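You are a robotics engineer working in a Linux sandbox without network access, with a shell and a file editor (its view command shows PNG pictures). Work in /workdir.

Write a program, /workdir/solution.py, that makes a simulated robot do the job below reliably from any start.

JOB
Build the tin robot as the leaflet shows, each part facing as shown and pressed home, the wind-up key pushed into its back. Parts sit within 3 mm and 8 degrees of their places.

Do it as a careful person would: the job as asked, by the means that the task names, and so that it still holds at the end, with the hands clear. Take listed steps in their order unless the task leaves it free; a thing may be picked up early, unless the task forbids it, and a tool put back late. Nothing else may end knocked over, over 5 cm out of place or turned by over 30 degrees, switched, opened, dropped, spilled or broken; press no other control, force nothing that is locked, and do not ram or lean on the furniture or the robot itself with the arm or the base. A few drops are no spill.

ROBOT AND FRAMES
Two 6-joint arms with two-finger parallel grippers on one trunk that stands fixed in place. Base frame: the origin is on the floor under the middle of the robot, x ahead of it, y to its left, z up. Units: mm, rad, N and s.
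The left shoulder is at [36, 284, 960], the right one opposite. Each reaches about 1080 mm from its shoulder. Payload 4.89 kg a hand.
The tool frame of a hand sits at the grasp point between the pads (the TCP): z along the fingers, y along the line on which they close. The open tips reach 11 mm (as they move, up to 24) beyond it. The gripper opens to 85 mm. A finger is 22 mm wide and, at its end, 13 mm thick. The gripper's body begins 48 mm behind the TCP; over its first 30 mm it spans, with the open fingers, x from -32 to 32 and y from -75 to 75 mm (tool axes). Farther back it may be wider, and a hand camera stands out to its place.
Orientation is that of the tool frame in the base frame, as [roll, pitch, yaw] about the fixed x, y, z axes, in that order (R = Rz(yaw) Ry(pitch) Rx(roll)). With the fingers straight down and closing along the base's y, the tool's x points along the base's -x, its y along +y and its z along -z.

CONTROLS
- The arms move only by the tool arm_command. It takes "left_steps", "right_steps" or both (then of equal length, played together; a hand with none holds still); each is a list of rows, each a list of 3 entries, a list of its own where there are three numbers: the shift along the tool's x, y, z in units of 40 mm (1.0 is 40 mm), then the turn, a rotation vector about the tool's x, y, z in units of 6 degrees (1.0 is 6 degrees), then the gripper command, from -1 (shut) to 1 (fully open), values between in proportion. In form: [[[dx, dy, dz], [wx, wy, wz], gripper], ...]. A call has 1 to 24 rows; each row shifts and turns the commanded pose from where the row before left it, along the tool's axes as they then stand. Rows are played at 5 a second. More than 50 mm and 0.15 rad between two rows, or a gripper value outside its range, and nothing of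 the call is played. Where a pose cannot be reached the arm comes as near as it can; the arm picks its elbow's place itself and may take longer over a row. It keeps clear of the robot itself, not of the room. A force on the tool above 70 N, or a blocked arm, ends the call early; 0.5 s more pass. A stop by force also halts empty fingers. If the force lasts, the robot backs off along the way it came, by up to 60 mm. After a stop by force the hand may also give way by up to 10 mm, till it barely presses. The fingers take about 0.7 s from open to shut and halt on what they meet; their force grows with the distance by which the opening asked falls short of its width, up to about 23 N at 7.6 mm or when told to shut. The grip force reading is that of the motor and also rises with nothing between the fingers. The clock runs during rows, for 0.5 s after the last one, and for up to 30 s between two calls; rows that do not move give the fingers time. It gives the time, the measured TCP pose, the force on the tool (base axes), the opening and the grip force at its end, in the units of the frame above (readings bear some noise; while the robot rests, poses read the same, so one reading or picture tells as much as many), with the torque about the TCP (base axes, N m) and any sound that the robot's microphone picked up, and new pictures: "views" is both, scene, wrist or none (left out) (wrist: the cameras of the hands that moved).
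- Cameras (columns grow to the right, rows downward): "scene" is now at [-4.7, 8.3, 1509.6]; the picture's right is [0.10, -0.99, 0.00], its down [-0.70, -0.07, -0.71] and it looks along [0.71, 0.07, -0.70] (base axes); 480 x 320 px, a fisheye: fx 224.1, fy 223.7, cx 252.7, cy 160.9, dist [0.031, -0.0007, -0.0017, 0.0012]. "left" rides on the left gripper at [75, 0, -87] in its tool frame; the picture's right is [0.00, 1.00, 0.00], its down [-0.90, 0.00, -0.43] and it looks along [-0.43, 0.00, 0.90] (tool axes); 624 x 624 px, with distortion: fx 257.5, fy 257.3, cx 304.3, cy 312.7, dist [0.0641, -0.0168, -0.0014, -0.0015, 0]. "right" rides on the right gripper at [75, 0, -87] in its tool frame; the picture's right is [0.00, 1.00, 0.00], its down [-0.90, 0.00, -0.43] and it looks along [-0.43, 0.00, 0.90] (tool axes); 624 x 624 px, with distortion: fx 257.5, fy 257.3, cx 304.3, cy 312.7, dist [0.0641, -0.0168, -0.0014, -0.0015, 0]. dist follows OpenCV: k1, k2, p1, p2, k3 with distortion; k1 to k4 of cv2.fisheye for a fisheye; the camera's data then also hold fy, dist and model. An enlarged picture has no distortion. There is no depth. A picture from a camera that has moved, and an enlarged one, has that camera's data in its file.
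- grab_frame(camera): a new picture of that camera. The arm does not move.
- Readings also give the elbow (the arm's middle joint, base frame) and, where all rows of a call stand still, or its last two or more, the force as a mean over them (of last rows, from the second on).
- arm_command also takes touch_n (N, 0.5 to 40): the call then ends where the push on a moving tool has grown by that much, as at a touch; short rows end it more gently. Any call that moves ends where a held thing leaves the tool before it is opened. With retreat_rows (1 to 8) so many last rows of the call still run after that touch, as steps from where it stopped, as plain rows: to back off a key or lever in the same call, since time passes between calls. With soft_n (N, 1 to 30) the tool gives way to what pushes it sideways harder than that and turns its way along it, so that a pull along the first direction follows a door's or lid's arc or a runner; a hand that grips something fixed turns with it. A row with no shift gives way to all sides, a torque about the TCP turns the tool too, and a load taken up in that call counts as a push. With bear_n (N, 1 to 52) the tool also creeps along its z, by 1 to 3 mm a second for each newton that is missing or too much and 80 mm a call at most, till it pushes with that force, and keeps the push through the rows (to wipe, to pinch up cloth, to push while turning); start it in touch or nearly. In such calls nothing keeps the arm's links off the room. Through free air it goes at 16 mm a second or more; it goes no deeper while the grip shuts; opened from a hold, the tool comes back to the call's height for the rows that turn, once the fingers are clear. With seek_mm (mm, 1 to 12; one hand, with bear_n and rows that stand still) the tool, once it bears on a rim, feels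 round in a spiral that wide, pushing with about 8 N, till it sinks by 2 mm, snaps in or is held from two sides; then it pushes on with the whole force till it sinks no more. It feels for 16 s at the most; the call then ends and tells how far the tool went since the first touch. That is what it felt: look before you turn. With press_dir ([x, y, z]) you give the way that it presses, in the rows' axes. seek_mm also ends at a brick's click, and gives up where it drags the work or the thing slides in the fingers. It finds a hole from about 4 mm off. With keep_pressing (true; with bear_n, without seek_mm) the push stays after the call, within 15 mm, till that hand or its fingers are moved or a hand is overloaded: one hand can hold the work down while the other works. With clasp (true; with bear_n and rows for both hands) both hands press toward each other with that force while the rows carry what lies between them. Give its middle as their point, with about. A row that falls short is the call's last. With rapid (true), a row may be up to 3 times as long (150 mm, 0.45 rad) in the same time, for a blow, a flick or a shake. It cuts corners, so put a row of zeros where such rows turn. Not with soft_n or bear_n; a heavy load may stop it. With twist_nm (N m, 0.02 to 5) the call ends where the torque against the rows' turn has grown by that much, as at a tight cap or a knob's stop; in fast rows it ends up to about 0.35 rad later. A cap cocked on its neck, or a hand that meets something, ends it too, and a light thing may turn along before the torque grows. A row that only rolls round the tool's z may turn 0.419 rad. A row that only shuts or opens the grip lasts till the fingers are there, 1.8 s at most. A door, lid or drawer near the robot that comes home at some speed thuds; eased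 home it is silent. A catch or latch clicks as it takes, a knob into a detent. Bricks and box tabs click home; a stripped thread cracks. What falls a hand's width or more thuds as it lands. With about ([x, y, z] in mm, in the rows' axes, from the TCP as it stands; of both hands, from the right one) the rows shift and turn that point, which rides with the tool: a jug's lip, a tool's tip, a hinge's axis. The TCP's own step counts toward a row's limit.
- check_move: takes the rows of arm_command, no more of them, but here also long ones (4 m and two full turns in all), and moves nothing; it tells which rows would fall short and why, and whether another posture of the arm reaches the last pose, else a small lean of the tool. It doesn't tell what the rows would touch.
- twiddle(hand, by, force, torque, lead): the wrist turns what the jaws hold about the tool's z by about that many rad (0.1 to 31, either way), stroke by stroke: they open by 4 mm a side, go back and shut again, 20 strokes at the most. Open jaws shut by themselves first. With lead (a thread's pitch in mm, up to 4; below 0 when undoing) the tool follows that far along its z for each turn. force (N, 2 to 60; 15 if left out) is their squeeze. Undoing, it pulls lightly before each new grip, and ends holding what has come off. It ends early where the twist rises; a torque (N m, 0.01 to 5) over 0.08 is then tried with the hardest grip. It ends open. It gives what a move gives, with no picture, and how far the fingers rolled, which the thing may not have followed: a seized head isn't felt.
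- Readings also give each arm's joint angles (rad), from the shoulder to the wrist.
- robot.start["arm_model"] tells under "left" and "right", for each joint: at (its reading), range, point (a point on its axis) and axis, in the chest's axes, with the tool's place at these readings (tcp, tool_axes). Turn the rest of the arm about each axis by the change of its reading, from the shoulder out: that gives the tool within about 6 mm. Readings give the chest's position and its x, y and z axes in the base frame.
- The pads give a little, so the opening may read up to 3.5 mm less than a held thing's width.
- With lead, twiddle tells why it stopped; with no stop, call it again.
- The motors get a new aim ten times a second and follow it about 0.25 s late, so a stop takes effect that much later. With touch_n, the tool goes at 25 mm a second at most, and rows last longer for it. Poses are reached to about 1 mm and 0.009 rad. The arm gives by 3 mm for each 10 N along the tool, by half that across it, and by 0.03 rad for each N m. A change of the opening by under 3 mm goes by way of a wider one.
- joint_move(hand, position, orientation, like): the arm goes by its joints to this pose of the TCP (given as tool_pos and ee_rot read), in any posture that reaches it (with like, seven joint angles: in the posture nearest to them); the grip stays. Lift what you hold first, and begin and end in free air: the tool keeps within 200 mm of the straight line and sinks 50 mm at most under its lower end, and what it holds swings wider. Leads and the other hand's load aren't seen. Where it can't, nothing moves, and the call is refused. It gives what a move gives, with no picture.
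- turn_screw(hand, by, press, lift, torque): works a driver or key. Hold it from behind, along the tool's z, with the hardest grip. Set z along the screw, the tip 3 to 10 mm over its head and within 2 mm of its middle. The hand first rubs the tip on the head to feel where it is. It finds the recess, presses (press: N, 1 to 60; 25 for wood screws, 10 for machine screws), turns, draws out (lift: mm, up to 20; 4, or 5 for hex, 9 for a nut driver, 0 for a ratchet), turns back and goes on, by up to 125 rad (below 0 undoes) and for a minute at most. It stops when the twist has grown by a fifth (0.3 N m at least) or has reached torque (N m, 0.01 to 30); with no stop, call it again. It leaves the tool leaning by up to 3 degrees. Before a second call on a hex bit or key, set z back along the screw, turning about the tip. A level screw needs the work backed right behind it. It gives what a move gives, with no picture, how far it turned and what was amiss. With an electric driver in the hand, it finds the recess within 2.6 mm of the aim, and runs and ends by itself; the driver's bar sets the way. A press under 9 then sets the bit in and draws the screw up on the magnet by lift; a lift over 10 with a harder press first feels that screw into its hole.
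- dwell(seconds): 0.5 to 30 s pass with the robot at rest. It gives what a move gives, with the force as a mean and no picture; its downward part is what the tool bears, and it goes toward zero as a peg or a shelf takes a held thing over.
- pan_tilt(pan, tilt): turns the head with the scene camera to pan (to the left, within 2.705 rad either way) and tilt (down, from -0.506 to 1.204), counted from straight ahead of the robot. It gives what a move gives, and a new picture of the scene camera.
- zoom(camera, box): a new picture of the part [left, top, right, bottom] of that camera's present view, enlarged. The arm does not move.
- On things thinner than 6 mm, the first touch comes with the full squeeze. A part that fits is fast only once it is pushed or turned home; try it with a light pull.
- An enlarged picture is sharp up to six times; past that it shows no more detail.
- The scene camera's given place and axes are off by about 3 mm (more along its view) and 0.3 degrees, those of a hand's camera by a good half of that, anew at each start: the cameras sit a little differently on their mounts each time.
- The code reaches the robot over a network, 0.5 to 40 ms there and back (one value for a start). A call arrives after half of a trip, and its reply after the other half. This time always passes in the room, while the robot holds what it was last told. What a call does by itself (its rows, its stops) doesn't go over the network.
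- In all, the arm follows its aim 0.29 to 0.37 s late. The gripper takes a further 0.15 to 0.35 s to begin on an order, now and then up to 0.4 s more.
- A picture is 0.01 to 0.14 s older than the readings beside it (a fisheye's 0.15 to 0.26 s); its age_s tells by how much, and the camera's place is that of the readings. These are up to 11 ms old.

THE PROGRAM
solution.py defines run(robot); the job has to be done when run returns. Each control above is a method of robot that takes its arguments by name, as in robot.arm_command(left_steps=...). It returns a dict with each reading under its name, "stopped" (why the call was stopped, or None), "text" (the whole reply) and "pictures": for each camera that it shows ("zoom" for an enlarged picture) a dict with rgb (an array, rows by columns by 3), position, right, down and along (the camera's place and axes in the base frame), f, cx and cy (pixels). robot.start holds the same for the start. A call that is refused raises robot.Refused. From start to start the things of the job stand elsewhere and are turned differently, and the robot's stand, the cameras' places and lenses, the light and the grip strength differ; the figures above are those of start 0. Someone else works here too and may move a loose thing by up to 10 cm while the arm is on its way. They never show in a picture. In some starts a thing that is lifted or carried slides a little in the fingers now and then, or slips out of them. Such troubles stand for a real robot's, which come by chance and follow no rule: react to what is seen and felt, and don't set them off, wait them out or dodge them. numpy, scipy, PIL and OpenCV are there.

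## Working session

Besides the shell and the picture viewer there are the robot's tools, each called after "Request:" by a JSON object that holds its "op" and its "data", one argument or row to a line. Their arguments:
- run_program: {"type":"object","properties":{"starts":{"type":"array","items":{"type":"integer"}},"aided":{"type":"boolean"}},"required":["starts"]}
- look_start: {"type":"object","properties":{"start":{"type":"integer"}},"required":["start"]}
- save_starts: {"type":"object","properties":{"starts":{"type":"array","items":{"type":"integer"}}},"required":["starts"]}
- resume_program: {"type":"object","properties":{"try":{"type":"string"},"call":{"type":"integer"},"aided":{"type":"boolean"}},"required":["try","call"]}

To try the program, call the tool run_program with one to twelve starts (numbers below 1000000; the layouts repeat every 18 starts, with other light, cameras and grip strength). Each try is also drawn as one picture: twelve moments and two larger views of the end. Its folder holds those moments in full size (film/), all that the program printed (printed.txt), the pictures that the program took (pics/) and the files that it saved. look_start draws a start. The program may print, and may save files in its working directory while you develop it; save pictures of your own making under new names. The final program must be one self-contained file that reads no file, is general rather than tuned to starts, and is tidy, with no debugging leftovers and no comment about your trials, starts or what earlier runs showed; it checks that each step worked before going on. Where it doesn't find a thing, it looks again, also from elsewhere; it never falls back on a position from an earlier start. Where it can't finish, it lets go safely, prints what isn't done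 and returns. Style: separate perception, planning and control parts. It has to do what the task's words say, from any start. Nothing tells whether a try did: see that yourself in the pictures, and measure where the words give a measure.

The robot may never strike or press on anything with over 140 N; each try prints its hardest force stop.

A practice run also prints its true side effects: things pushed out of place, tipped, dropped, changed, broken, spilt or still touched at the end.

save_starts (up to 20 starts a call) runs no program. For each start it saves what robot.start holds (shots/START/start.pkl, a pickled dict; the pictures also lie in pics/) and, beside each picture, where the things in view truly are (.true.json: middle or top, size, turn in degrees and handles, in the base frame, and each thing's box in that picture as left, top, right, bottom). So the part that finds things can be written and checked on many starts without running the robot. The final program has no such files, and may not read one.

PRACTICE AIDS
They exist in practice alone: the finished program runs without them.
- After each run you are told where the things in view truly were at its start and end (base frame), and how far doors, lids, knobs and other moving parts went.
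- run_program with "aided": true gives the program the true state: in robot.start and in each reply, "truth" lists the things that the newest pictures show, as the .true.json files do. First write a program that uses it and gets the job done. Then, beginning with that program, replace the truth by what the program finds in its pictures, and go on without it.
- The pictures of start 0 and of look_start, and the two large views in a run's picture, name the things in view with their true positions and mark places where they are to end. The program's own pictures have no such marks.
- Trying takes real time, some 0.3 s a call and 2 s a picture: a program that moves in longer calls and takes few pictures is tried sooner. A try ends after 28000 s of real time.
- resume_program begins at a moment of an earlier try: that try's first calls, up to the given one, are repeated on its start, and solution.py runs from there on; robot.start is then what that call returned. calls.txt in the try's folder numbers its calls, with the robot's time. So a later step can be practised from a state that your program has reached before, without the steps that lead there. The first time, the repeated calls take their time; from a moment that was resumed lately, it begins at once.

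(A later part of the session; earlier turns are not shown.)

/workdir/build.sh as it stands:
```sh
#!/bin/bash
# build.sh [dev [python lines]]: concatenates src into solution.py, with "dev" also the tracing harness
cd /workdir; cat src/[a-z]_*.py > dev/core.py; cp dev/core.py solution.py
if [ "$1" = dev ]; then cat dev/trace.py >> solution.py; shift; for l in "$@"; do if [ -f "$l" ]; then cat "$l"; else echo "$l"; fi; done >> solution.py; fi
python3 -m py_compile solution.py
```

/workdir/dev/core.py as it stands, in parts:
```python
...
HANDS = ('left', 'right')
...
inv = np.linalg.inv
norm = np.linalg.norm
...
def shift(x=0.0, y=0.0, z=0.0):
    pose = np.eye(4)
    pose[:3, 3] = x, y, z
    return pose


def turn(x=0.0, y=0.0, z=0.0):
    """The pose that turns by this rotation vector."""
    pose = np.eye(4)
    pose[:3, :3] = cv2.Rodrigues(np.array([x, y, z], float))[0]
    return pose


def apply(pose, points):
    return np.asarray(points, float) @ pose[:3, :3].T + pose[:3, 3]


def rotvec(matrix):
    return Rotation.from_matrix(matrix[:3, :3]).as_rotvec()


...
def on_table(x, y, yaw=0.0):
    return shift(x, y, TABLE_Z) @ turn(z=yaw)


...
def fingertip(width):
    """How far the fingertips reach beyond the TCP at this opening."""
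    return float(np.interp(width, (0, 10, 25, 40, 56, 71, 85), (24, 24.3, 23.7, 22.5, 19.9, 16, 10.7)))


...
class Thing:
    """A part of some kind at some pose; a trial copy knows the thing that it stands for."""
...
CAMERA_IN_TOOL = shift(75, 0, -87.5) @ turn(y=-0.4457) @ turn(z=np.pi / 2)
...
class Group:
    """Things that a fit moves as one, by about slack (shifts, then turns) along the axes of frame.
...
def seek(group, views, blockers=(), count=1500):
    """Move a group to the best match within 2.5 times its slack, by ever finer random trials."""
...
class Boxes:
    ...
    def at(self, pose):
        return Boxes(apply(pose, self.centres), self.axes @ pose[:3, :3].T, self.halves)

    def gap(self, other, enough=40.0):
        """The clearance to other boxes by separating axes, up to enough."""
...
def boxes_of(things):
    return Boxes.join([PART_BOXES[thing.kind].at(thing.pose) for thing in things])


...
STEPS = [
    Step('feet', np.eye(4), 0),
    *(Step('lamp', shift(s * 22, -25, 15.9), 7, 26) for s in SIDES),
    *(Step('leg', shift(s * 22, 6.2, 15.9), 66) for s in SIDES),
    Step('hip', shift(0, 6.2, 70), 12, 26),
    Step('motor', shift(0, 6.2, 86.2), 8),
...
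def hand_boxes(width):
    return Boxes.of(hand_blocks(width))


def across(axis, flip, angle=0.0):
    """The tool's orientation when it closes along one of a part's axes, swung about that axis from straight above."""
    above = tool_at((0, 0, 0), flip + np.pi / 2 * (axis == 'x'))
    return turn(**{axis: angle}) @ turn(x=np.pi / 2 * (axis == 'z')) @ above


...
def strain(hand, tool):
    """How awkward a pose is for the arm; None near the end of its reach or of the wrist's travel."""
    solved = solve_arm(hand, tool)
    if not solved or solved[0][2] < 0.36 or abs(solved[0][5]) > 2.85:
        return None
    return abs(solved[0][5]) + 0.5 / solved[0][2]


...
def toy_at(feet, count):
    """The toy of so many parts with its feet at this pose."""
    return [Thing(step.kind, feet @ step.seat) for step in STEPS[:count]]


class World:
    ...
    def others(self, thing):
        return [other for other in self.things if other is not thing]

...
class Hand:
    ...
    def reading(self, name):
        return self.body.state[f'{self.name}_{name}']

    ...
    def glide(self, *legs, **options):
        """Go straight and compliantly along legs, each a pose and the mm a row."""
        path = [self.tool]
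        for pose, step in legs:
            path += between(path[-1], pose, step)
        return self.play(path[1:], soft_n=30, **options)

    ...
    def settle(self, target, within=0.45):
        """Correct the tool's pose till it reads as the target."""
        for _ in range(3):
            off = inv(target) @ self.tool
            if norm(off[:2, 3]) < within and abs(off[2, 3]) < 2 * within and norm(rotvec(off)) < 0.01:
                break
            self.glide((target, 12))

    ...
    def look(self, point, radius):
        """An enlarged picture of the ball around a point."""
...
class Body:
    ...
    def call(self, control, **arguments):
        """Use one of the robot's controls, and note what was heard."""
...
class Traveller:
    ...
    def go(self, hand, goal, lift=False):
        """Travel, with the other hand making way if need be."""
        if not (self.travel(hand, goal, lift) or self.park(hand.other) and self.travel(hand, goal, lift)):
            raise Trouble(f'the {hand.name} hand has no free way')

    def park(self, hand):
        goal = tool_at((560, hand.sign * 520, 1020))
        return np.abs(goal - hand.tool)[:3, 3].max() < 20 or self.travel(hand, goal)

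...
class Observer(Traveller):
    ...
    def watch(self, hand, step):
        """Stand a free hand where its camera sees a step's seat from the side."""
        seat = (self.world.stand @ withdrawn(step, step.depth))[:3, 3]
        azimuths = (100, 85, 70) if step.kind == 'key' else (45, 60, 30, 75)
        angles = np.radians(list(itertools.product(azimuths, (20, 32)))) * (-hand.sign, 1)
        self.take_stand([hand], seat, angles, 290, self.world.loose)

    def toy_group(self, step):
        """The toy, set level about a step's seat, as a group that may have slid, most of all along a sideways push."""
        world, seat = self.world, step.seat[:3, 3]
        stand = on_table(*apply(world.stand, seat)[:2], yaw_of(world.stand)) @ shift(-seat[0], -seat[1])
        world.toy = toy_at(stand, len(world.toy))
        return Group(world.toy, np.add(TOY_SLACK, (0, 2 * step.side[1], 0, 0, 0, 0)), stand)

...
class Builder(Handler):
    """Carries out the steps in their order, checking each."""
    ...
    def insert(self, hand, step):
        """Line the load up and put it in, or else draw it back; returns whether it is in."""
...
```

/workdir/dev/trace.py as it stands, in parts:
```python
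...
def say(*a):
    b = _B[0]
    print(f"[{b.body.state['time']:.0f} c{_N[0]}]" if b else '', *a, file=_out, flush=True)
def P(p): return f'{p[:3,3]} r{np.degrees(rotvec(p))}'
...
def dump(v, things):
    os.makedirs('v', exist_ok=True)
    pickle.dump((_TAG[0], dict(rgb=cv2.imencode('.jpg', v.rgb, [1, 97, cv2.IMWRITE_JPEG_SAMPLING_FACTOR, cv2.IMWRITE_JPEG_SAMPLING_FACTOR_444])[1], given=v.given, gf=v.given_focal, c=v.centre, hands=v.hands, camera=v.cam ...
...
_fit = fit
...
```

```bash
cd /workdir; cat src/d_plan.py; sed -n 1,140p src/e_grasp.py
```

```text
# ----------------------------------------------------------------- planning

DOWN = np.diag([-1.0, 1.0, -1.0, 1.0])
MIRROR = np.diag([1.0, -1.0, 1.0, 1.0])
SHOULDER = np.array([60.0, 420.0, 960.0])
JOINT_RANGE = np.array([[-2.9, 2.9], [-1.6, 1.9], [0.2, 2.75], [-1.08, 4.7], [0.3, 2.84], [-2.98, 2.98]])


def tool_at(point, yaw=0.0, tilt=0.0):
    """A tool pose, fingers down. The camera looks toward yaw; tilt swings the fingers that way."""
    return shift(*point) @ turn(z=yaw) @ turn(y=-tilt) @ DOWN


def viewpoint(target, yaw, elevation, distance):
    """The tool pose whose camera looks at the target, toward yaw and down by elevation."""
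    tool = tool_at((0, 0, 0), yaw, np.pi / 2 - 0.4457 - elevation)
    return shift(*(target - apply(tool @ CAMERA_IN_TOOL, (0, 0, distance)))) @ tool


def solve_arm(hand, tool):
    """Joint angles (elbow up) and the boxes of wrist and forearm; None beyond reach."""
    if hand == 'right':
        tool = MIRROR @ tool @ MIRROR
    x, z = tool[:3, 0], tool[:3, 2]
    wrist = tool[:3, 3] - 242.1 * z - SHOULDER
    if np.hypot(*wrist[:2]) < 200:
        return None
    heading = np.arctan2(wrist[1], wrist[0]) + np.arcsin(134 / np.hypot(*wrist[:2]))
    out, side = np.array([[np.cos(heading), np.sin(heading), 0], [-np.sin(heading), np.cos(heading), 0]])
    axis = np.array([-z[2] * side[1], z[2] * side[0], z[0] * side[1] - z[1] * side[0]])
    bend = np.arctan2(norm(axis), -z @ side)
    axis /= norm(axis) + 1e-9
    knuckle = wrist - 100 * axis
    cosine = ((knuckle @ out) ** 2 + knuckle[2] ** 2 - 425 ** 2 - 392 ** 2) / (2 * 425 * 392)
    if abs(cosine) > 1:
        return None
    elbow = np.arccos(cosine)
    lift = np.arctan2(knuckle @ out, knuckle[2]) - np.arctan2(392 * np.sin(elbow), 425 + 392 * cosine)
    roll = np.arctan2(-tool[:3, 1] @ axis, -x @ axis)
    joints = np.array([-heading, lift, elbow, lift + elbow + np.arctan2(axis[2], axis @ out), bend, roll])
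    if (joints < JOINT_RANGE[:, 0]).any() or (joints > JOINT_RANGE[:, 1]).any():
        return None
    forearm = np.sin(lift + elbow) * out + (0, 0, np.cos(lift + elbow))
    across = np.cos(lift + elbow) * out - (0, 0, np.sin(lift + elbow))
    third = axis[2] * out - (0, 0, axis @ out)
    centres = SHOULDER + np.array([wrist - 55 * axis, knuckle + 60 * side, knuckle + 127 * side - 196 * forearm])
    axes = np.array([[axis, side, third], [axis, side, third], [forearm, side, across]])
    halves = np.array([[100, 41, 41], [42, 125, 42], [235, 50, 50]], float)
    flip = (1, -1, 1) if hand == 'right' else 1
    return joints, Boxes(centres * flip, axes * flip, halves)


class Boxes:
    """Oriented boxes: centres, axes (as rows) and half sizes."""

    def __init__(self, centres, axes, halves):
        self.centres, self.axes, self.halves = centres, axes, halves

    @classmethod
    def of(cls, blocks):
        spans = np.sort(np.array(blocks, float).reshape(-1, 3, 2), axis=2)
        return cls(spans.mean(2), np.tile(np.eye(3), (len(spans), 1, 1)), np.diff(spans)[..., 0] / 2)

    @classmethod
    def join(cls, groups):
        groups = [cls.of([]), *groups]
        return cls(*(np.concatenate([getattr(g, name) for g in groups]) for name in ('centres', 'axes', 'halves')))

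    def at(self, pose):
        return Boxes(apply(pose, self.centres), self.axes @ pose[:3, :3].T, self.halves)

    def gap(self, other, enough=40.0):
        """The clearance to other boxes by separating axes, up to enough."""
        own = np.einsum('nk,nkj->nj', self.halves, np.abs(self.axes))
        theirs = np.einsum('nk,nkj->nj', other.halves, np.abs(other.axes))
        apart = other.centres - self.centres[:, None]
        i, j = np.nonzero((np.abs(apart) - own[:, None] - theirs).max(2) < enough)
        if not len(i):
            return enough
        a, b = self.axes[i], other.axes[j]
        crossed = np.cross(a[:, :, None], b[:, None]).reshape(-1, 9, 3)
        size = norm(crossed, axis=2, keepdims=True)
        ways = np.concatenate([a, b, np.where(size > 0.05, crossed / (size + 1e-9), a[:, :1])], 1)
        gaps = np.abs(np.einsum('nwj,nj->nw', ways, apart[i, j]))
        gaps -= np.einsum('nwk,nk->nw', np.abs(ways @ a.transpose(0, 2, 1)), self.halves[i])
        gaps -= np.einsum('nwk,nk->nw', np.abs(ways @ b.transpose(0, 2, 1)), other.halves[j])
        return min(enough, gaps.max(1).min())


def rough_boxes(kind):
    """A few boxes around a part, in its own frame."""
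    shape = SHAPES[kind]
    groups = {
        'feet': [(0, 3), (1,), (4,), (2,), (5,)], 'yoke': [(0,), (1,), (5, 8), (6, 9)], 'arm': [(0,), range(1, 10)],
        'key': [(0,), (1,), (2, 3)], 'chest': [(1, 5), (0, 4, 8)], 'head': [(0, 3, 4, 7), (1, 2, 6)],
        'aerial': [(0,), (1, 2)], 'hip': [(0, 1), (2, 4)],
    }.get(kind, [range(len(shape.solids))])
    clouds = [np.vstack([shape.solids[k][1] for k in group]) for group in groups]
    return Boxes.of([np.c_[cloud.min(0), cloud.max(0)] for cloud in clouds])


PART_BOXES = {kind: rough_boxes(kind) for kind in SHAPES}
TABLE_BOX = Boxes.of([((400, 1600), (-1500, 1500), (TABLE_Z - 300, TABLE_Z))])


def boxes_of(things):
    return Boxes.join([PART_BOXES[thing.kind].at(thing.pose) for thing in things])


def lean_and_yaw(tool):
    """A tool's orientation as a turn about the vertical followed by a lean."""
    z = tool[:3, 2]
    lean = np.array([z[1], -z[0], 0]) * np.arccos(np.clip(-z[2], -1, 1)) / (np.hypot(z[0], z[1]) + 1e-9)
    return lean, yaw_of(turn(*-lean) @ tool @ DOWN)


def between(start, end, step=45.0, angle=0.14, laps=0):
    """Poses on the straight way from start (left out) to end; laps adds full turns of yaw."""
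    (lean_a, yaw_a), (lean_b, yaw_b) = lean_and_yaw(start), lean_and_yaw(end)
    spin = wrap(yaw_b - yaw_a) + 2 * np.pi * laps
    way = end[:3, 3] - start[:3, 3]
    count = int(max(norm(way) / step, np.hypot(spin, norm(lean_b - lean_a)) * 1.05 / angle)) + 1
    return [shift(*start[:3, 3] + s * way) @ turn(*lean_a + s * (lean_b - lean_a)) @ turn(z=yaw_a + s * spin) @ DOWN
            for s in np.arange(1, count + 1) / count]


def detours(hand, start, end):
    """Lists of stops between start and end, the plainest first: none, over the top, or by way of open air."""
    def raised(tool, height):
        """The pose lifted to a height, and drawn in toward the shoulder as far as the reach asks."""
        inward = (SHOULDER * (1, sign, 1) - tool[:3, 3]) * (1, 1, 0)
        rise = (0, 0, max(height - tool[2, 3], 0))
        poses = [shift(*inward * share + rise) @ tool for share in np.arange(0, 0.3, 0.02)]
        return next((pose for pose in poses if solve_arm(hand, pose)), poses[0])

    sign = 1 if hand == 'left' else -1
    yield []
    for z in (860, 900, 950, 1000, 1050, 1100):
        yield [raised(start, z), raised(end, z)]
    for z, (x, y) in itertools.product((900, 1000, 1060), ((640, 300), (560, 120), (760, 330), (520, 0))):
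        yield [raised(start, z), tool_at((x, sign * y, z + 30)), raised(end, z)]


def path_through(hand, corners, pace):
    """Poses so many mm apart along the corners, turning the way that the wrist's travel allows."""
    path = []
    for a, b in zip(corners, corners[1:]):
        if np.abs(a - b).max() > 1e-3:
            solved, laps = [solve_arm(hand, pose) for pose in (a, b)], 0
            if all(solved):
                roll = (solved[1][0][5] - solved[0][0][5]) * (1 if hand == 'left' else -1)
                laps = round((roll - wrap(lean_and_yaw(b)[1] - lean_and_yaw(a)[1])) / (2 * np.pi))
            path += between(a, b, pace, laps=laps)
    return path or corners[-1:]


def clearance(hand, tool, carried, obstacles, enough=40.0):
    """Least gap of the arm and of what it carries (boxes in the tool frame); None beyond reach."""
    solved = solve_arm(hand, tool)
    return solved and Boxes.join([solved[1], carried.at(tool)]).gap(obstacles, enough)


def find_route(hand, start, end, carried, obstacles, pace, lanes):
    """A path, by one of the lanes if it can, on which the arm keeps a margin, or as much as it has near the ends."""
    ends = [(pose[:3, 3], clearance(hand, pose, carried, obstacles) or 0.0) for pose in (start, end)]
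    ways = (itertools.product((11,), lanes), itertools.product((16, 10), detours(hand, start, end)))
    for margin, stops in itertools.chain(*ways):
        path, roll, before = path_through(hand, [start, *stops, end], pace), None, start
        for pose in path:
            solved = solve_arm(hand, pose)
            if not solved or (roll is not None and abs(solved[0][5] - roll) > 1):
                break
            roll = solved[0][5]
            tests = between(before, pose, step=18.0, angle=0.16)
            needs = [min(margin, *(gap - 1 + 0.03 * norm(t[:3, 3] - p) for p, gap in ends)) for t in tests]
            if solved[1].gap(obstacles) < needs[-1] or \
                    any(carried.at(t).gap(obstacles, margin) < need for t, need in zip(tests, needs)):
                break
            before = pose
        else:
            return path
    return None


# The grip for fitting a part: its closing axis, the width there, the height of the fingertips, and its place.
Grip = collections.namedtuple('Grip', 'axis width height x y', defaults=(0.0, 0.0))
GRIPS = {
    'feet': Grip('x', 52, 60, 0, 6.2), 'lamp': Grip('x', 17.9, 2), 'leg': Grip('y', 30, 30),
    'hip': Grip('y', 57, 2.5, 0, -1.6), 'motor': Grip('y', 27.8, 22), 'chest': Grip('y', 50, 42),
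    'panel': Grip('x', 40.2, 25.5, 0, -14.6), 'key': Grip('x', 38.8, 1.5, 0, 25), 'yoke': Grip('y', 10.4, 31.7),
    'arm': Grip('y', 27.8, 17), 'collar': Grip('y', 28.1, 1.5), 'head': Grip('y', 39.6, 14),
    'beacon': Grip('y', 19.8, 2), 'aerial': Grip('y', 12, 2, 4, 0),
}

# A step: the part's seat in the frame of the feet, how deep it goes in, the most force (N) to use
# on its catch (none if it has no catch), and the side from which it comes.
Step = collections.namedtuple('Step', 'kind seat depth catch side', defaults=(0, (0, 0, 1)))
STEPS = [
    Step('feet', np.eye(4), 0),
    *(Step('lamp', shift(s * 22, -25, 15.9), 7, 26) for s in SIDES),
    *(Step('leg', shift(s * 22, 6.2, 15.9), 66) for s in SIDES),
    Step('hip', shift(0, 6.2, 70), 12, 26),
    Step('motor', shift(0, 6.2, 86.2), 8),
    Step('chest', shift(0, 6.2, 86), 8, 26),
    Step('panel', shift(0, -19.7, 98.3), 23.2),
    Step('key', shift(0, 31.7, 109), 34.5, 0, (0, 1, 0)),
    Step('yoke', shift(0, 6.2, 125.7), 22.3, 26),
    *(Step('arm', shift(s * 52.4, 6.2, 130.7), 10, 12) for s in SIDES),
    Step('collar', shift(0, 6.2, 155.7), 20.6),
    Step('head', shift(0, 6.2, 164.7), 11.6, 26),
    Step('beacon', shift(0, 6.2, 200.7), 7, 26),
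    *(Step('aerial', shift(s * 18.6, 6.2, 200.7) @ turn(z=np.pi * (s < 0)), 7, 20) for s in SIDES),
]
PARTS = [step.kind for step in STEPS]
YAWS = np.arange(8) * np.pi / 4
LIFT = shift(z=82)
OVER_PARTS = TABLE_BOX.at(shift(z=66))
HAND_BODY = np.vstack([block(*spans) for spans in hand_blocks(0)[:4]])

# A grasp: pose is the part's pose, turned by its symmetry, and grip the tool's pose in that frame.
Grasp = collections.namedtuple('Grasp', 'hand pose grip width opening')


@functools.lru_cache(maxsize=None)
def hand_boxes(width):
    return Boxes.of(hand_blocks(width))


def across(axis, flip, angle=0.0):
    """The tool's orientation when it closes along one of a part's axes, swung about that axis from straight above."""
    above = tool_at((0, 0, 0), flip + np.pi / 2 * (axis == 'x'))
    return turn(**{axis: angle}) @ turn(x=np.pi / 2 * (axis == 'z')) @ above


def fitting_grips(kind):
    """The grip for fitting, either way round: its cost, the tool's pose in the part's frame, and the width."""
    grip = GRIPS[kind]
    place = shift(grip.x, grip.y, grip.height + fingertip(grip.width))
    return [(0.0, place @ across(grip.axis, flip), grip.width) for flip in (0.0, np.pi)]


@functools.lru_cache(maxsize=None)
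def pinches(kind, axis, angle, flip):
    """Where pads from one direction hold a part squarely: their frame, and each pinch's cost, place and width."""
    shape, span = SHAPES[kind], 100
    frame = shift(*shape.centre) @ across(axis, flip, angle)
    cloud = apply(inv(frame), shape.cloud)
    sides = np.full((2, 2 * span, 2 * span), -99.0)
    for side, sign in zip(sides, SIDES):
        np.maximum.at(side, tuple(cloud[:, ::2].round().astype(int).T + span), sign * cloud[:, 1])
    low, high = maximum_filter(sides, (1, 27, 41))
    thickness = maximum_filter(sides, (1, 3, 3)).sum(0)
    held, well_held = (maximum_filter(thickness, pad) > low + high - 0.3 for pad in ((17, 31), (7, 25)))
    x, tip = np.mgrid[-span:span, 18 - span:18 + span]
    nearest = np.where(sides[0] > -99, tip - 18, span).min(1)
    clear = tip < np.minimum(minimum_filter1d(nearest, 45) + 38, nearest.min() + 56)[:, None]
    good = held & clear & (low + high > 9) & (low + high < 76)
    doubt = 1 - uniform_filter(held * 1.0, 7)
    cost = np.abs(x) / 10 + np.abs(tip - 8) / 20 + 1.5 * ~well_held + 8 * doubt + np.abs(high - low) / 20
    return frame, cost[good], np.stack([x, (high - low) / 2, tip], -1)[good], (low + high)[good]


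def carrying_grips(kind, start, end):
    """Grips that take a part from one pose on the table and leave it at another, or within 2.5 mm above it."""
    count = 24 if start[2, :3] @ end[2, :3] > 0.9 else 48
    for axis, k, flip in itertools.product('xz' if kind in ROUND else 'xyz', range(count), (0.0, np.pi)):
        angle = 2 * np.pi * k / count
        way = across(axis, flip, angle)
        if all((pose @ way)[2, 2] < -0.2 and abs((pose @ way)[2, 1]) < 0.18 for pose in (start, end)):
            frame, cost, tips, widths = pinches(kind, axis, angle, flip)
            for tool, least in ((start @ frame, 1.6), (end @ frame, -2.5)):
                height, tilt = apply(tool, tips)[:, 2] - TABLE_Z, np.arccos(min(-tool[2, 2], 1))
                lowest = height - 11 * abs(tool[2, 0]) - (widths / 2 + 16) * abs(tool[2, 1])
                clear = (lowest > least) & (height + 20 * np.cos(tilt) + (HAND_BODY @ tool[2, :3]).min() > 12)
                cost = cost + tilt * (1 + 2 * tilt) + np.where(clear, 0.5 * (2 - lowest).clip(0), np.inf)
            for _ in range(2):
                if np.isfinite(cost).any():
                    best = cost.argmin()
                    grip = frame @ shift(*tips[best] - (0, 0, fingertip(widths[best])))
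                    if all(practicable(pose @ grip, widths[best] + 12) for pose in (start, end)):
                        yield 1 + cost[best], grip, widths[best]
                    cost = np.where(norm(tips - tips[best], axis=1) < 14, np.inf, cost)


def rightings(thing):
    """Firm rests nearer to upright that one grip can bring a part to; else poses from which it tips that way."""
    def gains(poses):
        poses = sorted((p for p in poses if p[2, 2] > min(thing.pose[2, 2] + 0.45, 0.99)), key=lambda p: -p[2, 2])
        return [pose for pose in poses if any(carrying_grips(thing.kind, thing.pose, on_table(0, 0) @ pose))]

    angles = np.radians([135, 120, 105, 90, 75])
    tipped = [thing.pose @ turn(**{axis: angle}) for axis in 'xy' for angle in (*angles, *-angles)]
    return gains(rests(thing.kind, firm=True)) or gains(laid(thing.kind, pose) for pose in tipped)[:4]


def strain(hand, tool):
    """How awkward a pose is for the arm; None near the end of its reach or of the wrist's travel."""
    solved = solve_arm(hand, tool)
    if not solved or solved[0][2] < 0.36 or abs(solved[0][5]) > 2.85:
        return None
    return abs(solved[0][5]) + 0.5 / solved[0][2]


def access(hand, tool, opening, obstacles):
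    """The clearance of an open hand that comes straight down to this pose; below zero where it cannot."""
    boxes = hand_boxes(round(opening))
    poses = [shift(z=s * LIFT[2, 3]) @ tool for s in (0, 0.5, 1)]
    if strain(hand, poses[0]) is None or strain(hand, poses[-1]) is None or \
            Boxes.join([Boxes.of(hand_blocks(opening)[:4]).at(tool), solve_arm(hand, tool)[1]]).gap(TABLE_BOX) < 12:
        return -1.0
    return min(clearance(hand, pose, boxes, obstacles, 15.0) or -1.0 for pose in poses)


def practicable(tool, opening):
    """Whether an arm can hold the tool at this height and lean at all, given a handy spot and yaw."""
    poses = (shift(740, 300) @ turn(z=yaw) @ shift(*-tool[:2, 3]) @ tool for yaw in YAWS)
    return any(access('left', pose, opening, Boxes.of([])) > 0 for pose in poses)


def grasps(thing, grips, obstacles):
    """Ways to take a part with these grips, and their costs."""
    spins = 12 if thing.spins else 2 if thing.kind == 'motor' and thing.upright else 1
```

```bash
cd /workdir; grep -n -i -B12 -A14 "pop" runs/033_start16/trace.txt | cut -c1-220
```

```text
293-[886 c362]   fit line_up [118, 119] arm 0.49/615 [-0. -0.  0.] r[-0.  0. -0.]
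294-[888 c364]    > l {'soft_n': 30, 'touch_n': 3} [-0.6 -0.1  1. ] w 27.9 z 913.4 heard: snap | stopped in row 10 (left hand): the force on the to 
295-[891 c364]   insert True [-0.3 -0.   0.3] r[0.  0.2 0.1]
296-[894 c367]   fit shortfalls [120] toy 0.45/855 [-1.2  0.5  0.7] r[-0.   0.2 -0.1]
297-[894 c367]   fit shortfalls [120] arm 0.57/308 [ 0.2 -0.1 -1.3] r[-0.1  0.6  0. ]
298-[894 c367]   short [0.2]
299-[894 c367] == state 12 arm call 367 cpu 236
300-[902 c371]   fit take [121] arm 0.54/377 [ 0.1 -0.  -0. ] r[0.  0.  0.1]
301-[908 c373]    shut 27.8
302-[908 c373]   took arm 646.0,-441.6,41 right w 27.8 (27.8) tilt 0 [-0.2  0.   1.2] r[0. 0. 0.]
303-[922 c379]   fit line_up [122, 123] toy 0.40/1223 [-0.   0.   0.4] r[ 0.  -0.1  0.4] | arm 0.50/613 [ 0.1 -0.2 -0.5] r[ 0.  -0.5  0.2]
304-[922 c379]   fit line_up [122, 123] arm 0.50/611 [-0.1  0.1  0.1] r[0.1 0.2 0.1]
305:[925 c381]    > r {'soft_n': 30, 'touch_n': 3} [0.1 0.2 0.7] w 27.8 z 913.2 heard: snap, pop | stopped in row 10 (right hand): the force on the t 
306-[928 c381]   insert True [-0.3  0.4  0.7] r[-0.2  0.   0.2]
307-[931 c384]   fit shortfalls [124] toy 0.38/917 [1.  0.8 0.6] r[ 0.1 -0.1  0.5]
308-[931 c384]   fit shortfalls [124] arm 0.49/312 [ 0.   0.1 -1.3] r[ 0.4 -0.3  0.4]
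309-[931 c384]   short [0.2]
310-[931 c384]   PUSH yoke 20
311-[938 c387]    > r {'soft_n': 30, 'touch_n': 3} [-0.5 -1.5  1.4] w 0.0 z 941.2 stopped in row 13 (right hand): the force on the t 
312-[941 c388]    > r {'bear_n': 20} [-2.  -2.  18.8] w 0.0 z 940.7  
313-[944 c389] == state 13 collar call 389 cpu 239
314-[950 c392]   fit take [125] collar 0.78/110 [ 0.4 -0.4  0. ] r[0. 0. 0.]
315-[957 c395]    shut 27.5
316-[957 c395]   took collar 858.5,-219.0,-177 right w 27.5 (28.1) tilt 0 [ 0.3  0.  -0.3] r[0. 0. 0.]
317-[965 c399]   fit line_up [126, 127] toy 0.44/1673 [-0.3 -0.2  0.6] r[-0.1 -0.1 -0.1] | collar 0.73/152 [-0.4 -0.  -0.4] r[-0.1  0.5  0.4]
318-[965 c399]   fit line_up [126, 127] collar 0.73/152 [-0. -0.  0.] r[ 0.  -0.2  0. ]
319-[971 c402]   insert True [-0.  -0.   0.6] r[ 0.5 -0.3 -0.1]
```

```bash
cd /workdir; grep -h "heard" runs/03[23]_*/trace.txt | grep -o "heard:[^|]*" | sort | uniq -c; for r in runs/03[23]_*; do echo $r $(grep -c SLIP $r/trace.txt) $(grep -c TROUBLE $r/trace.txt) $(grep "== state" $r/trace.txt | grep -E "yoke|collar|end" | sed 's/cpu.*//' | tr '\n' ' '); done; sed -n 140,305p src/e_grasp.py
```

```text
     87 heard: snap 
      1 heard: snap, pop 
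      5 heard: thud 
runs/032_start10 0 0 [452 c230] == state 10 yoke call 230 [558 c281] == state 13 collar call 281 [727 c370] == state end call 370
runs/032_start11 3 3 [688 c317] == state 10 yoke call 317 [865 c397] == state 13 collar call 397 [1066 c496] == state end call 496
runs/032_start12 0 1 [596 c278] == state 10 yoke call 278 [741 c349] == state 13 collar call 349 [921 c443] == state end call 443
runs/032_start13 5 5 [805 c342] == state 10 yoke call 342 [1112 c466] == state 13 collar call 466 [1307 c567] == state end call 567
runs/033_start14 1 1 [476 c231] == state 10 yoke call 231 [582 c282] == state 13 collar call 282 [886 c426] == state end call 426
runs/033_start15 0 1 [618 c296] == state 10 yoke call 296 [719 c347] == state 13 collar call 347 [901 c442] == state end call 442
runs/033_start16 2 3 [657 c284] == state 10 yoke call 284 [833 c338] == state 10 yoke call 338 [944 c389] == state 13 collar call 389 [1141 c488] == state end call 488
runs/033_start17 0 1 [579 c276] == state 10 yoke call 276 [706 c334] == state 13 collar call 334 [888 c428] == state end call 428
    spins = 12 if thing.spins else 2 if thing.kind == 'motor' and thing.upright else 1
    for (cost, grip, width), hand, spin in itertools.product(grips, HANDS, range(spins)):
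        pose = thing.pose @ turn(z=2 * np.pi * spin / spins)
        for play in (10, 6, 4):
            opening = min(width + 2 * play, OPEN)
            room = access(hand, pose @ grip, opening, obstacles)
            if room > 0.4 * play:
                total = cost + strain(hand, pose @ grip) + 20 / room + (10 - play) / 2
                yield total, Grasp(hand, pose, grip, width, opening)
            if room > 0.4 * play or room <= -1 and strain(hand, pose @ grip) is None:
                break


def withdrawn(step, distance):
    """A part's pose in the frame of the feet, so far short of its seat."""
    return shift(*np.multiply(step.side, distance)) @ step.seat


def toy_at(feet, count):
    """The toy of so many parts with its feet at this pose."""
    return [Thing(step.kind, feet @ step.seat) for step in STEPS[:count]]


class World:
    """What the robot believes: the room, the loose parts, the toy so far, unproven finds, and grips that missed."""

    def __init__(self, room):
        self.room, self.site = room, None
        self.loose, self.toy, self.hunches, self.misses = [], [], [], []

    @property
    def things(self):
        return self.loose + self.toy

    @property
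    def missing(self):
        return collections.Counter(PARTS) - collections.Counter(thing.kind for thing in self.things)

    @property
    def stand(self):
        """The pose of the toy's feet, or where they are to be."""
        return self.toy[0].pose if self.toy else self.site

    def others(self, thing):
        return [other for other in self.things if other is not thing]

    def obstacles(self, but=None, toy=None):
        things = [thing for thing in self.loose if thing is not but] + (self.toy if toy is None else toy)
        return Boxes.join([boxes_of(things), self.room.boxes])

    def fitting_grasps(self, thing, step, toy=None):
        """Grasps, with their costs, by which a part can be taken from where it is and seated."""
        grips = fitting_grips(thing.kind) if thing.upright else ()
        for cost, grasp in grasps(thing, grips, self.obstacles(thing.origin, toy)):
            stages = (step.seat, shift(z=50 * step.side[1]) @ withdrawn(step, step.depth + 16))
            strains = [strain(grasp.hand, self.stand @ stage @ grasp.grip) for stage in stages]
            if None not in strains:
                yield cost + strains[0], grasp

    def ready(self, thing):
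        """Whether a part can be fitted from where it is once its turn has come."""
        count = max(k for k, kind in enumerate(PARTS) if kind == thing.kind)
        return any(self.fitting_grasps(thing, STEPS[count], toy_at(self.stand, count)))

    def choose_site(self):
        """The place for the toy, facing the robot, that has fewest parts in its way."""
        def cost(site):
            distances = np.array([norm((thing.middle - site[:3, 3])[:2]) - thing.shape.radius / 2
                                  for thing in self.loose if thing.kind != 'feet'])
            near_edge = max(self.room.front + 130 - site[0, 3], 0)
            return ramp(-distances, -125, -75).sum() + abs(site[1, 3]) / 70 + near_edge / 30

        self.site = min((on_table(x, y, -np.pi / 2) for x in range(660, 731, 10) for y in range(-60, 61, 15)), key=cost)

    def in_the_way(self):
        """Loose parts that lie on the site, or so near it that the growing toy would shut them in."""
        yard = Boxes.of([((-68, 68), (-62, 58), (0, 60))]).at(self.stand)
        return [thing for thing in self.loose if thing.kind != 'feet' and (
            boxes_of([thing]).gap(yard) < 0 or
            norm((thing.middle - self.stand[:3, 3])[:2]) < 170 and not self.ready(thing))]

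    def free_spots(self, thing, rest):
        """For spots of open table, the handiest first: poses there from which a part can be fitted or righted."""
        def useful(placed):
            return self.ready(placed) if placed.upright else not placed.resting or any(grasps(placed, righting, others))

        others, lying = self.obstacles(thing), Thing(thing.kind, on_table(0, 0) @ rest)
        righting = [grip for better in (() if lying.upright else rightings(lying))
                    for grip in carrying_grips(thing.kind, lying.pose, on_table(0, 0) @ better)]
        spots = np.array([(x, y, TABLE_Z) for x in range(620, 900, 30) for y in range(-480, 481, 30)], float)
        spots = spots[self.room.holds(spots, thing.shape.radius + 35) & (norm(spots - self.stand[:3, 3], axis=1) > 175)]
        cost = norm(spots - thing.middle, axis=1) + 2 * np.abs(spots[:, 0] - self.room.front - 170)
        for spot in spots[np.argsort(cost)] if righting or lying.upright or not lying.resting else ():
            placed = [Thing(thing.kind, on_table(*spot[:2], yaw) @ shift(*-lying.middle[:2]) @ rest, thing)
                      for yaw in YAWS]
            poses = [t.pose for t in placed
                     if boxes_of([t]).gap(others, 80) > (34 if lying.resting else 60) and useful(t)]
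            if poses:
                yield poses

    def plan_move(self, thing, rest, spots):
        """A grasp, and a pose in this rest among the spots to which it can bring a part; or None."""
        obstacles = self.obstacles(thing)
        grips = list(carrying_grips(thing.kind, thing.pose, on_table(0, 0) @ rest))
        grips += fitting_grips(thing.kind) if thing.upright else []
        grips = [(cost + 4 * sum(np.allclose(grip, miss, atol=0.1) for miss in self.misses), grip, width)
                 for cost, grip, width in grips]
        options = sorted(grasps(thing, grips, obstacles), key=lambda option: option[0])[:40]
        for poses in itertools.islice(spots, 25 if options else 0):
            plans = [(cost + awkward + norm(rotvec(pose @ inv(grasp.pose))) / 2, grasp, pose)
                     for pose, (cost, grasp) in itertools.product(poses, options)
                     if (awkward := strain(grasp.hand, pose @ grasp.grip)) is not None]
            for _, grasp, pose in sorted(plans, key=lambda plan: plan[0]):
                if access(grasp.hand, pose @ grasp.grip, grasp.opening, obstacles) > 6:
                    return grasp, pose
        return None

    def plan_betterment(self, thing):
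        """A move that stands a part up where it can be fitted from, else one toward that, else of a neighbour."""
        neighbours = sorted(self.loose, key=lambda other: norm(other.middle - thing.middle))
        for part in (other for other in neighbours if norm(other.middle - thing.middle) < 130):
            for rest in [np.eye(4)] if part.upright else rightings(part) + [laid(part.kind, part.pose)]:
                spots = (poses for poses in self.free_spots(part, rest)
                         if part is thing or norm((poses[0][:3, 3] - thing.middle)[:2]) > 170)
                if plan := self.plan_move(part, rest, spots):
                    return part, *plan
        return None

    def plan_nudge(self, thing):
        """A hand, and the poses between which its shut fingers push a part toward open table; or None."""
        others, skin = self.obstacles(thing), apply(thing.pose, thing.shape.skin)
        everything = Boxes.join([others, boxes_of([thing])])
        centre, random, options = apply(thing.pose, thing.shape.centre), np.random.default_rng(), []
        centre[2] = max(centre[2] - 6, TABLE_Z + 3)
        for heading in np.arange(16) * np.pi / 8 + random.random():
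            lane = shift(*centre) @ turn(z=heading) @ shift(y=random.uniform(-0.25, 0.25) * thing.shape.radius)
            local, pushed = apply(inv(lane), skin), Thing(thing.kind, shift(*35 * lane[:3, 0]) @ thing.pose)
            struck = local[(np.abs(local[:, 1]) < 9) & (local[:, 2] > 0), 0]
            if not len(struck) or not self.room.holds(pushed.middle, thing.shape.radius + 20):
                continue
            tips = apply(lane, [(local[:, 0].min() - 26, 0, 0), (struck.min() + 12, 0, 0)])
            for hand, yaw, tilt in itertools.product(HANDS, YAWS, (0, 0.35, 0.7)):
                start, end = (tool_at(tip, yaw, tilt) @ shift(z=-fingertip(0))
                              for tip in tips + (0, 0, 11 * np.sin(tilt)))
                if access(hand, start, 0, everything) > 5 and access(hand, end, 0, others) > 3:
                    cost = strain(hand, end) + 3 * tilt - boxes_of([pushed]).gap(others) / 8 + 2 * lane[0, 0]
                    options.append((cost, hand, start, end))
        return min(options, key=lambda option: option[0])[1:] if options else None

    def lanes(self, start, end, load):
        """Lists of stops that keep a load low and over open table till it is near the end, the clearest first."""
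        def stop(point, height):
            return shift(*point - last, height - end[2, 3]) @ end

        first, last = start[:2, 3], end[:2, 3]
        bends = (first + last) / 2 + 45.0 * np.array(list(itertools.product(range(-5, 6), repeat=2)))
        shares, cost = np.linspace(0, 1, 15)[:, None, None], 0
        for origin in (first, last):
            track = origin + shares * (bends - origin)
            risk = sum(1.0 * ~self.room.holds(np.insert(track, 2, TABLE_Z, axis=2), margin) for margin in (30, 60, 90))
            for thing in self.things[:len(self.loose) + 1]:
                risk += ramp(thing.shape.radius + load.shape.radius - norm(track - thing.middle[:2], axis=2), -20, 15)
            cost = cost + (1 + 6 * risk.mean(0)) * norm(bends - origin, axis=1)
        for bend, distance in itertools.product(bends[np.argsort(cost)[:30]], (110, 170, 230)):
            foot = last + (bend - last) * min(distance / (norm(bend - last) + 1), 1)
            yield [stop(bend, start[2, 3]), stop(foot, start[2, 3]), stop(foot, max(start[2, 3], end[2, 3]))]
```

```bash
cd /workdir; python3 dev/t_key.py runs/032_start10 runs/032_start11 runs/033_start17 2>&1 | cut -c1-120; cat dev/ov.py | head -40; cat dev/crop.py
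```

```text
runs/032_start10
   key [65] 0.33/168 [-2.1  3.4 -1.5]
   aerial [98, 99] 0.59/202 [-3.2 11.8 -2.6]
runs/032_start11
   key [96] 0.65/194 [-2.8  0.4 -1.5]
   aerial [144, 145] 0.64/164 [-3.  -2.2 -0.3]
runs/033_start17
   key [86] 0.30/206 [ -0.4 -19.8   0.6]
   aerial [121, 122] 0.67/175 [-3.5 10.3  0.7]
import sys; sys.path.insert(0,'/workdir/dev')
from core import *
import pickle
def loadview(run,n):
    tag,d,things=pickle.load(open(f'{run}/v/{n}.pkl','rb')); g=d['given']
    v=View(dict(rgb=cv2.imdecode(d['rgb'],1),cx=d['c'][0],cy=d['c'][1],position=g[:3,3],right=g[:3,0],down=g[:3,1],along=g[:3,2],f=d['gf']),d['camera'],d['error'],d['hands'])
    return tag,v,[Thing(k,p) for k,p in things]
def draw(v,T,tag=''):
    im=np.ascontiguousarray(v.rgb[...,::-1])
    for t in T:
        p,d,w=visible_edges([t],v,T,1.2)
        for q,a in zip(v.project(p),w): cv2.circle(im,tuple((q*4).round().astype(int).tolist()),3,(255,0,255) if a>.5 else (255,255,0),-1,cv2.LINE_AA,2)
    im=np.ascontiguousarray(im[::-1,::-1]); cv2.putText(im,tag,(5,25),0,.8,(255,255,255),2); return im
if __name__=='__main__':
    run,idx=sys.argv[1],eval(sys.argv[2]); cols=int(sys.argv[3]) if len(sys.argv)>3 else 3; size=int(sys.argv[4]) if len(sys.argv)>4 else 500
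    ims=[]
    for n in idx:
        tag,v,T=loadview(run,abs(n)); ims.append(cv2.resize(draw(v,T if n>=0 else [],f'{n} {tag}'),(size,size),interpolation=cv2.INTER_AREA))
    ims+=[ims[0]*0]*(-len(ims)%cols)
    cv2.imwrite('/tmp/ov.png',np.vstack([np.hstack(ims[i:i+cols]) for i in range(0,len(ims),cols)]))
import sys; sys.path.insert(0,'/workdir/dev')
from ov import *
run,idx=sys.argv[1],eval(sys.argv[2]); cols=int(sys.argv[3]); size=int(sys.argv[4]); rad=float(sys.argv[5])
ims=[]
for n in idx:
    tag,v,T=loadview(run,abs(n)); c=v.project(T[0].middle); h=int(rad*v.scale(T[0].middle)); im=draw(v,T if n>=0 else [])[::-1,::-1]
    im=cv2.getRectSubPix(np.ascontiguousarray(im),(2*h,2*h),tuple(c.tolist()))[::-1,::-1]
    im=np.ascontiguousarray(cv2.resize(im,(size,size),interpolation=cv2.INTER_CUBIC)); cv2.putText(im,str(n),(5,25),0,.8,(255,255,255),2); ims.append(im)
ims+=[ims[0]*0]*(-len(ims)%cols)
cv2.imwrite('/tmp/ov.png',np.vstack([np.hstack(ims[i:i+cols]) for i in range(0,len(ims),cols)]))
```

```bash
cd /workdir; cat > dev/t_level.py <<'E'
import sys; sys.path.insert(0,'/workdir/dev')
from core import *
np.set_printoptions(precision=1,suppress=True)
for X,Y in ((660,0),(730,60),(730,-60),(700,0)):
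    stand=on_table(X,Y,-np.pi/2); toy=toy_at(stand,18); others=[t for t in toy if t.kind!='key']
    for y in (34,37,39,41):
      for flip in (0,np.pi):
        w=16
        tool=stand@STEPS[9].seat@shift(0,y,9+fingertip(w))@across('x',flip)
        cam=(tool@CAMERA_IN_TOOL)[:3,3]
        print(X,Y,y,round(flip),'cam',cam,[ (h,strain(h,tool) and round(strain(h,tool),1), strain(h,shift(z=130)@tool) and round(strain(h,shift(z=130)@tool),1)) for h in HANDS], {t.kind:round(float(min(hand_boxes(w).at(shift(z=z)@tool).gap(boxes_of([t])) for z in range(-4,130,6))),1) for t in others[9:]})
E
python3 dev/t_level.py | cut -c1-260 | head -20
```

```text
660 0 34 0 cam [650.7   0.  969.6] [('left', np.float64(0.8), np.float64(1.0)), ('right', np.float64(0.8), np.float64(1.0))] {'yoke': 15.6, 'arm': 26.6, 'collar': 21.4, 'head': 7.7, 'beacon': -0.9, 'aerial': -1.9}
660 0 34 3 cam [800.7  -0.  969.6] [('left', np.float64(3.2), np.float64(3.3)), ('right', np.float64(3.2), np.float64(3.3))] {'yoke': 15.6, 'arm': 26.6, 'collar': 21.4, 'head': 7.7, 'beacon': 0.1, 'aerial': -2.0}
660 0 37 0 cam [653.7   0.  969.6] [('left', np.float64(0.8), np.float64(1.0)), ('right', np.float64(0.8), np.float64(1.0))] {'yoke': 18.6, 'arm': 29.6, 'collar': 21.4, 'head': 10.7, 'beacon': -0.9, 'aerial': -1.9}
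660 0 37 3 cam [803.7  -0.  969.6] [('left', np.float64(3.2), np.float64(3.3)), ('right', np.float64(3.2), np.float64(3.3))] {'yoke': 18.6, 'arm': 29.6, 'collar': 21.4, 'head': 10.7, 'beacon': 0.1, 'aerial': 0.9}
660 0 39 0 cam [655.7   0.  969.6] [('left', np.float64(0.8), np.float64(1.0)), ('right', np.float64(0.8), np.float64(1.0))] {'yoke': 20.6, 'arm': 31.4, 'collar': 21.4, 'head': 11.5, 'beacon': -0.9, 'aerial': -1.9}
660 0 39 3 cam [805.7  -0.  969.6] [('left', np.float64(3.2), np.float64(3.3)), ('right', np.float64(3.2), np.float64(3.3))] {'yoke': 20.6, 'arm': 31.4, 'collar': 21.4, 'head': 12.5, 'beacon': 0.1, 'aerial': 2.9}
660 0 41 0 cam [657.7   0.  969.6] [('left', np.float64(0.9), np.float64(1.0)), ('right', np.float64(0.9), np.float64(1.0))] {'yoke': 22.6, 'arm': 31.4, 'collar': 21.4, 'head': 11.5, 'beacon': -0.9, 'aerial': -1.9}
660 0 41 3 cam [807.7  -0.  969.6] [('left', np.float64(3.2), np.float64(3.3)), ('right', np.float64(3.2), np.float64(3.3))] {'yoke': 22.6, 'arm': 31.4, 'collar': 21.4, 'head': 12.5, 'beacon': 0.1, 'aerial': 3.1}
730 60 34 0 cam [720.7  60.  969.6] [('left', np.float64(0.8), np.float64(1.0)), ('right', np.float64(1.3), None)] {'yoke': 15.6, 'arm': 26.6, 'collar': 21.4, 'head': 7.7, 'beacon': -0.9, 'aerial': -1.9}
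730 60 34 3 cam [870.7  60.  969.6] [('left', None, None), ('right', np.float64(3.6), None)] {'yoke': 15.6, 'arm': 26.6, 'collar': 21.4, 'head': 7.7, 'beacon': 0.1, 'aerial': -2.0}
730 60 37 0 cam [723.7  60.  969.6] [('left', np.float64(0.8), np.float64(1.0)), ('right', np.float64(1.4), None)] {'yoke': 18.6, 'arm': 29.6, 'collar': 21.4, 'head': 10.7, 'beacon': -0.9, 'aerial': -1.9}
730 60 37 3 cam [873.7  60.  969.6] [('left', None, None), ('right', np.float64(3.7), None)] {'yoke': 18.6, 'arm': 29.6, 'collar': 21.4, 'head': 10.7, 'beacon': 0.1, 'aerial': 0.9}
730 60 39 0 cam [725.7  60.  969.6] [('left', np.float64(0.8), np.float64(1.0)), ('right', np.float64(1.4), None)] {'yoke': 20.6, 'arm': 31.4, 'collar': 21.4, 'head': 11.5, 'beacon': -0.9, 'aerial': -1.9}
730 60 39 3 cam [875.7  60.  969.6] [('left', None, None), ('right', np.float64(3.7), None)] {'yoke': 20.6, 'arm': 31.4, 'collar': 21.4, 'head': 12.5, 'beacon': 0.1, 'aerial': 2.9}
730 60 41 0 cam [727.7  60.  969.6] [('left', np.float64(0.8), np.float64(1.0)), ('right', np.float64(1.4), None)] {'yoke': 22.6, 'arm': 31.4, 'collar': 21.4, 'head': 11.5, 'beacon': -0.9, 'aerial': -1.9}
730 60 41 3 cam [877.7  60.  969.6] [('left', None, None), ('right', np.float64(3.7), None)] {'yoke': 22.6, 'arm': 31.4, 'collar': 21.4, 'head': 12.5, 'beacon': 0.1, 'aerial': 3.1}
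730 -60 34 0 cam [720.7 -60.  969.6] [('left', np.float64(1.3), None), ('right', np.float64(0.8), np.float64(1.0))] {'yoke': 15.6, 'arm': 26.6, 'collar': 21.4, 'head': 7.7, 'beacon': -0.9, 'aerial': -1.9}
730 -60 34 3 cam [870.7 -60.  969.6] [('left', np.float64(3.6), None), ('right', None, None)] {'yoke': 15.6, 'arm': 26.6, 'collar': 21.4, 'head': 7.7, 'beacon': 0.1, 'aerial': -2.0}
730 -60 37 0 cam [723.7 -60.  969.6] [('left', np.float64(1.4), None), ('right', np.float64(0.8), np.float64(1.0))] {'yoke': 18.6, 'arm': 29.6, 'collar': 21.4, 'head': 10.7, 'beacon': -0.9, 'aerial': -1.9}
730 -60 37 3 cam [873.7 -60.  969.6] [('left', np.float64(3.7), None), ('right', None, None)] {'yoke': 18.6, 'arm': 29.6, 'collar': 21.4, 'head': 10.7, 'beacon': 0.1, 'aerial': 0.9}
```

```bash
cd /workdir; cat > dev/x_key.py <<'E'

def keyfit(self, views, rolls=np.arange(-30, 31, 10)):
    world = self.world; toy = self.toy_group(STEPS[9])
    seek(toy, views, world.things, 600); _fit([toy], views, world.things, reach=0.9, gap=1.5)
    c = world.stand @ STEPS[9].seat @ shift(z=7); best = None; bl = world.others(world.toy[9])
    for roll in np.radians(rolls):
        k = Thing('key', c @ turn(x=-0.03) @ turn(y=roll) @ shift(z=-7)); g = Group([k], (.7, .7, .7, .03, .1, .03), c)
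        seek(g, views, bl, 400); _fit([g], views, bl, reach=.9)
        if best is None or g.share > best[0].share: best = g, k
    g, k = best; rel = inv(c) @ k.pose @ shift(z=7)
    for v in views: dump(v, [k])
    say('KEY', [v.n for v in views], f'{g.share:.2f}/{g.length:.0f}', P(rel), 'toy', P(world.stand))
    return k.pose, rotvec(rel)[1]

def measure(self, hands):
    p = apply(self.world.stand @ STEPS[9].seat, (0, 15, 7))
    return keyfit(self, [h.look(p, 55) for h in hands])

def press(self, hand, pose, lean=0.0, slide=0.0, extra=0.4):
    w = 16
    axis = apply(pose, (0, 28, 7)); base = self.world.stand @ STEPS[9].seat
    local = apply(inv(base), axis)
    tool = base @ shift(local[0], 37, local[2]) @ turn(y=lean) @ shift(z=2 + fingertip(w)) @ across('x', 0)
    hand.asked = w
    if norm((hand.tool - tool)[:2, 3]) > 10:
        self.go(hand, shift(z=70) @ tool)
    hand.glide((shift(z=12) @ tool, 6), touch_n=3)
    hand.settle(shift(z=7) @ tool, 0.3)
    st = hand.glide((shift(z=-extra) @ tool, 0.4), touch_n=2)
    say('pressed', st and 'touch', P(inv(tool) @ hand.tool), np.array(hand.reading('ft_force')))
    if slide:
        hand.glide((shift(*base[:3, 0] * slide) @ hand.tool, 0.4), touch_n=3)
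    measure(self, [hand.other])
    hand.glide((shift(z=2) @ hand.tool, 0.4), (shift(z=25) @ hand.tool, 5))

def work(self, mistrust):
    hand = self.hands['left']; self.park(hand); self.watch(hand.other, STEPS[9])
    pose, roll = measure(self, [hand.other])
    for lean, slide in TRIALS:
        say('--- trial', lean, slide)
        s = np.sign(roll)
        press(self, hand, pose, np.radians(lean) * s, slide * s)
        pose, roll = measure(self, [hand.other])
        self.body.call('dwell', seconds=15)
        pose, roll = measure(self, [hand.other])
    raise Stop
Builder.work = work
TRIALS = [(0, 0), (0, 0), (0, 0), (3, 0), (3, 0), (-3, 0), (0, 2), (0, -2)]
E
./build.sh dev "RESUME='/workdir/runs/032_start10/s230.pkl'" dev/x_key.py; sed -n 228,233p runs/032_start10/calls.txt | cut -c1-200
```

```text
228 450.5 s arm_command
229 451.7 s arm_command
230 451.8 s zoom
231 455.2 s arm_command
232 456.8 s arm_command
233 462.2 s arm_command
```

Request:
{"op": "resume_program", "data": {
  "try": "032_start10",
  "call": 230
}}

```text
start 10: the program ran to its end; ended at 714 s after 82 calls; force stops 0; side effects: none; picture: runs/034_start10/film.png
truly, at the start (base frame, mm): robot foot unit middle [784.0, -163.0, 781.0], turned -92.0 degrees; ribbed leg middle [979.0, 16.0, 767.0], turned 107.0 degrees; ribbed leg middle [719.0, -388.0, 767.0], turned 35.0 degrees; clockwork motor middle [639.0, -166.0, 762.0], turned -142.0 degrees; dial panel middle [827.0, -395.0, 761.0], turned -78.0 degrees; wind-up key middle [796.0, -282.0, 747.0], turned -83.0 degrees; neck collar middle [773.0, -439.0, 744.0], turned -71.0 degrees; toe lamp middle [858.0, -127.0, 747.0], turned 29.0 degrees; toe lamp middle [628.0, 46.0, 747.0], turned 0.0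 degrees; hip block middle [817.0, 364.0, 752.0], turned -138.0 degrees; chest shell middle [713.0, -16.0, 771.0], turned -57.0 degrees; shoulder yoke middle [829.0, 60.0, 765.0], turned 92.0 degrees; claw arm middle [788.0, 239.0, 752.0], turned -163.0 degrees; claw arm middle [951.0, -387.0, 752.0], turned 114.0 degrees; robot head middle [910.0, -283.0, 761.0], turned -170.0 degrees; head beacon middle [664.0, -333.0, 749.0], turned -69.0 degrees
truly, at the end (base frame, mm): robot foot unit middle [685.0, -92.0, 781.0], turned -75.0 degrees; ribbed leg middle [979.0, 16.0, 767.0], turned 107.0 degrees; ribbed leg middle [685.0, -70.0, 783.0], turned 131.0 degrees; clockwork motor middle [639.0, -166.0, 762.0], turned -142.0 degrees; dial panel middle [827.0, -395.0, 761.0], turned -78.0 degrees; wind-up key middle [796.0, -282.0, 747.0], turned -83.0 degrees; neck collar middle [773.0, -439.0, 744.0], turned -71.0 degrees; toe lamp middle [667.0, -120.0, 763.0], turned 42.0 degrees; toe lamp middle [655.0, -77.0, 763.0], turned -18.0 degrees; hip block middle [729.0, -55.0, 763.0], turned -74.0 degrees; chest shell middle [821.0, -51.0, 768.0], turned -71.0 degrees; shoulder yoke middle [829.0, 60.0, 765.0], turned 92.0 degrees; claw arm middle [788.0, 239.0, 752.0], turned -163.0 degrees; claw arm middle [951.0, -387.0, 752.0], turned 114.0 degrees; robot head middle [910.0, -283.0, 761.0], turned -170.0 degrees; head beacon middle [664.0, -333.0, 749.0], turned -69.0 degrees
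Not fitted: yoke, arm, arm, collar, head, beacon, aerial, aerial.
Fitted, but in doubt: nothing.
parts 10 time 713.6 calls 312 cpu 28
```

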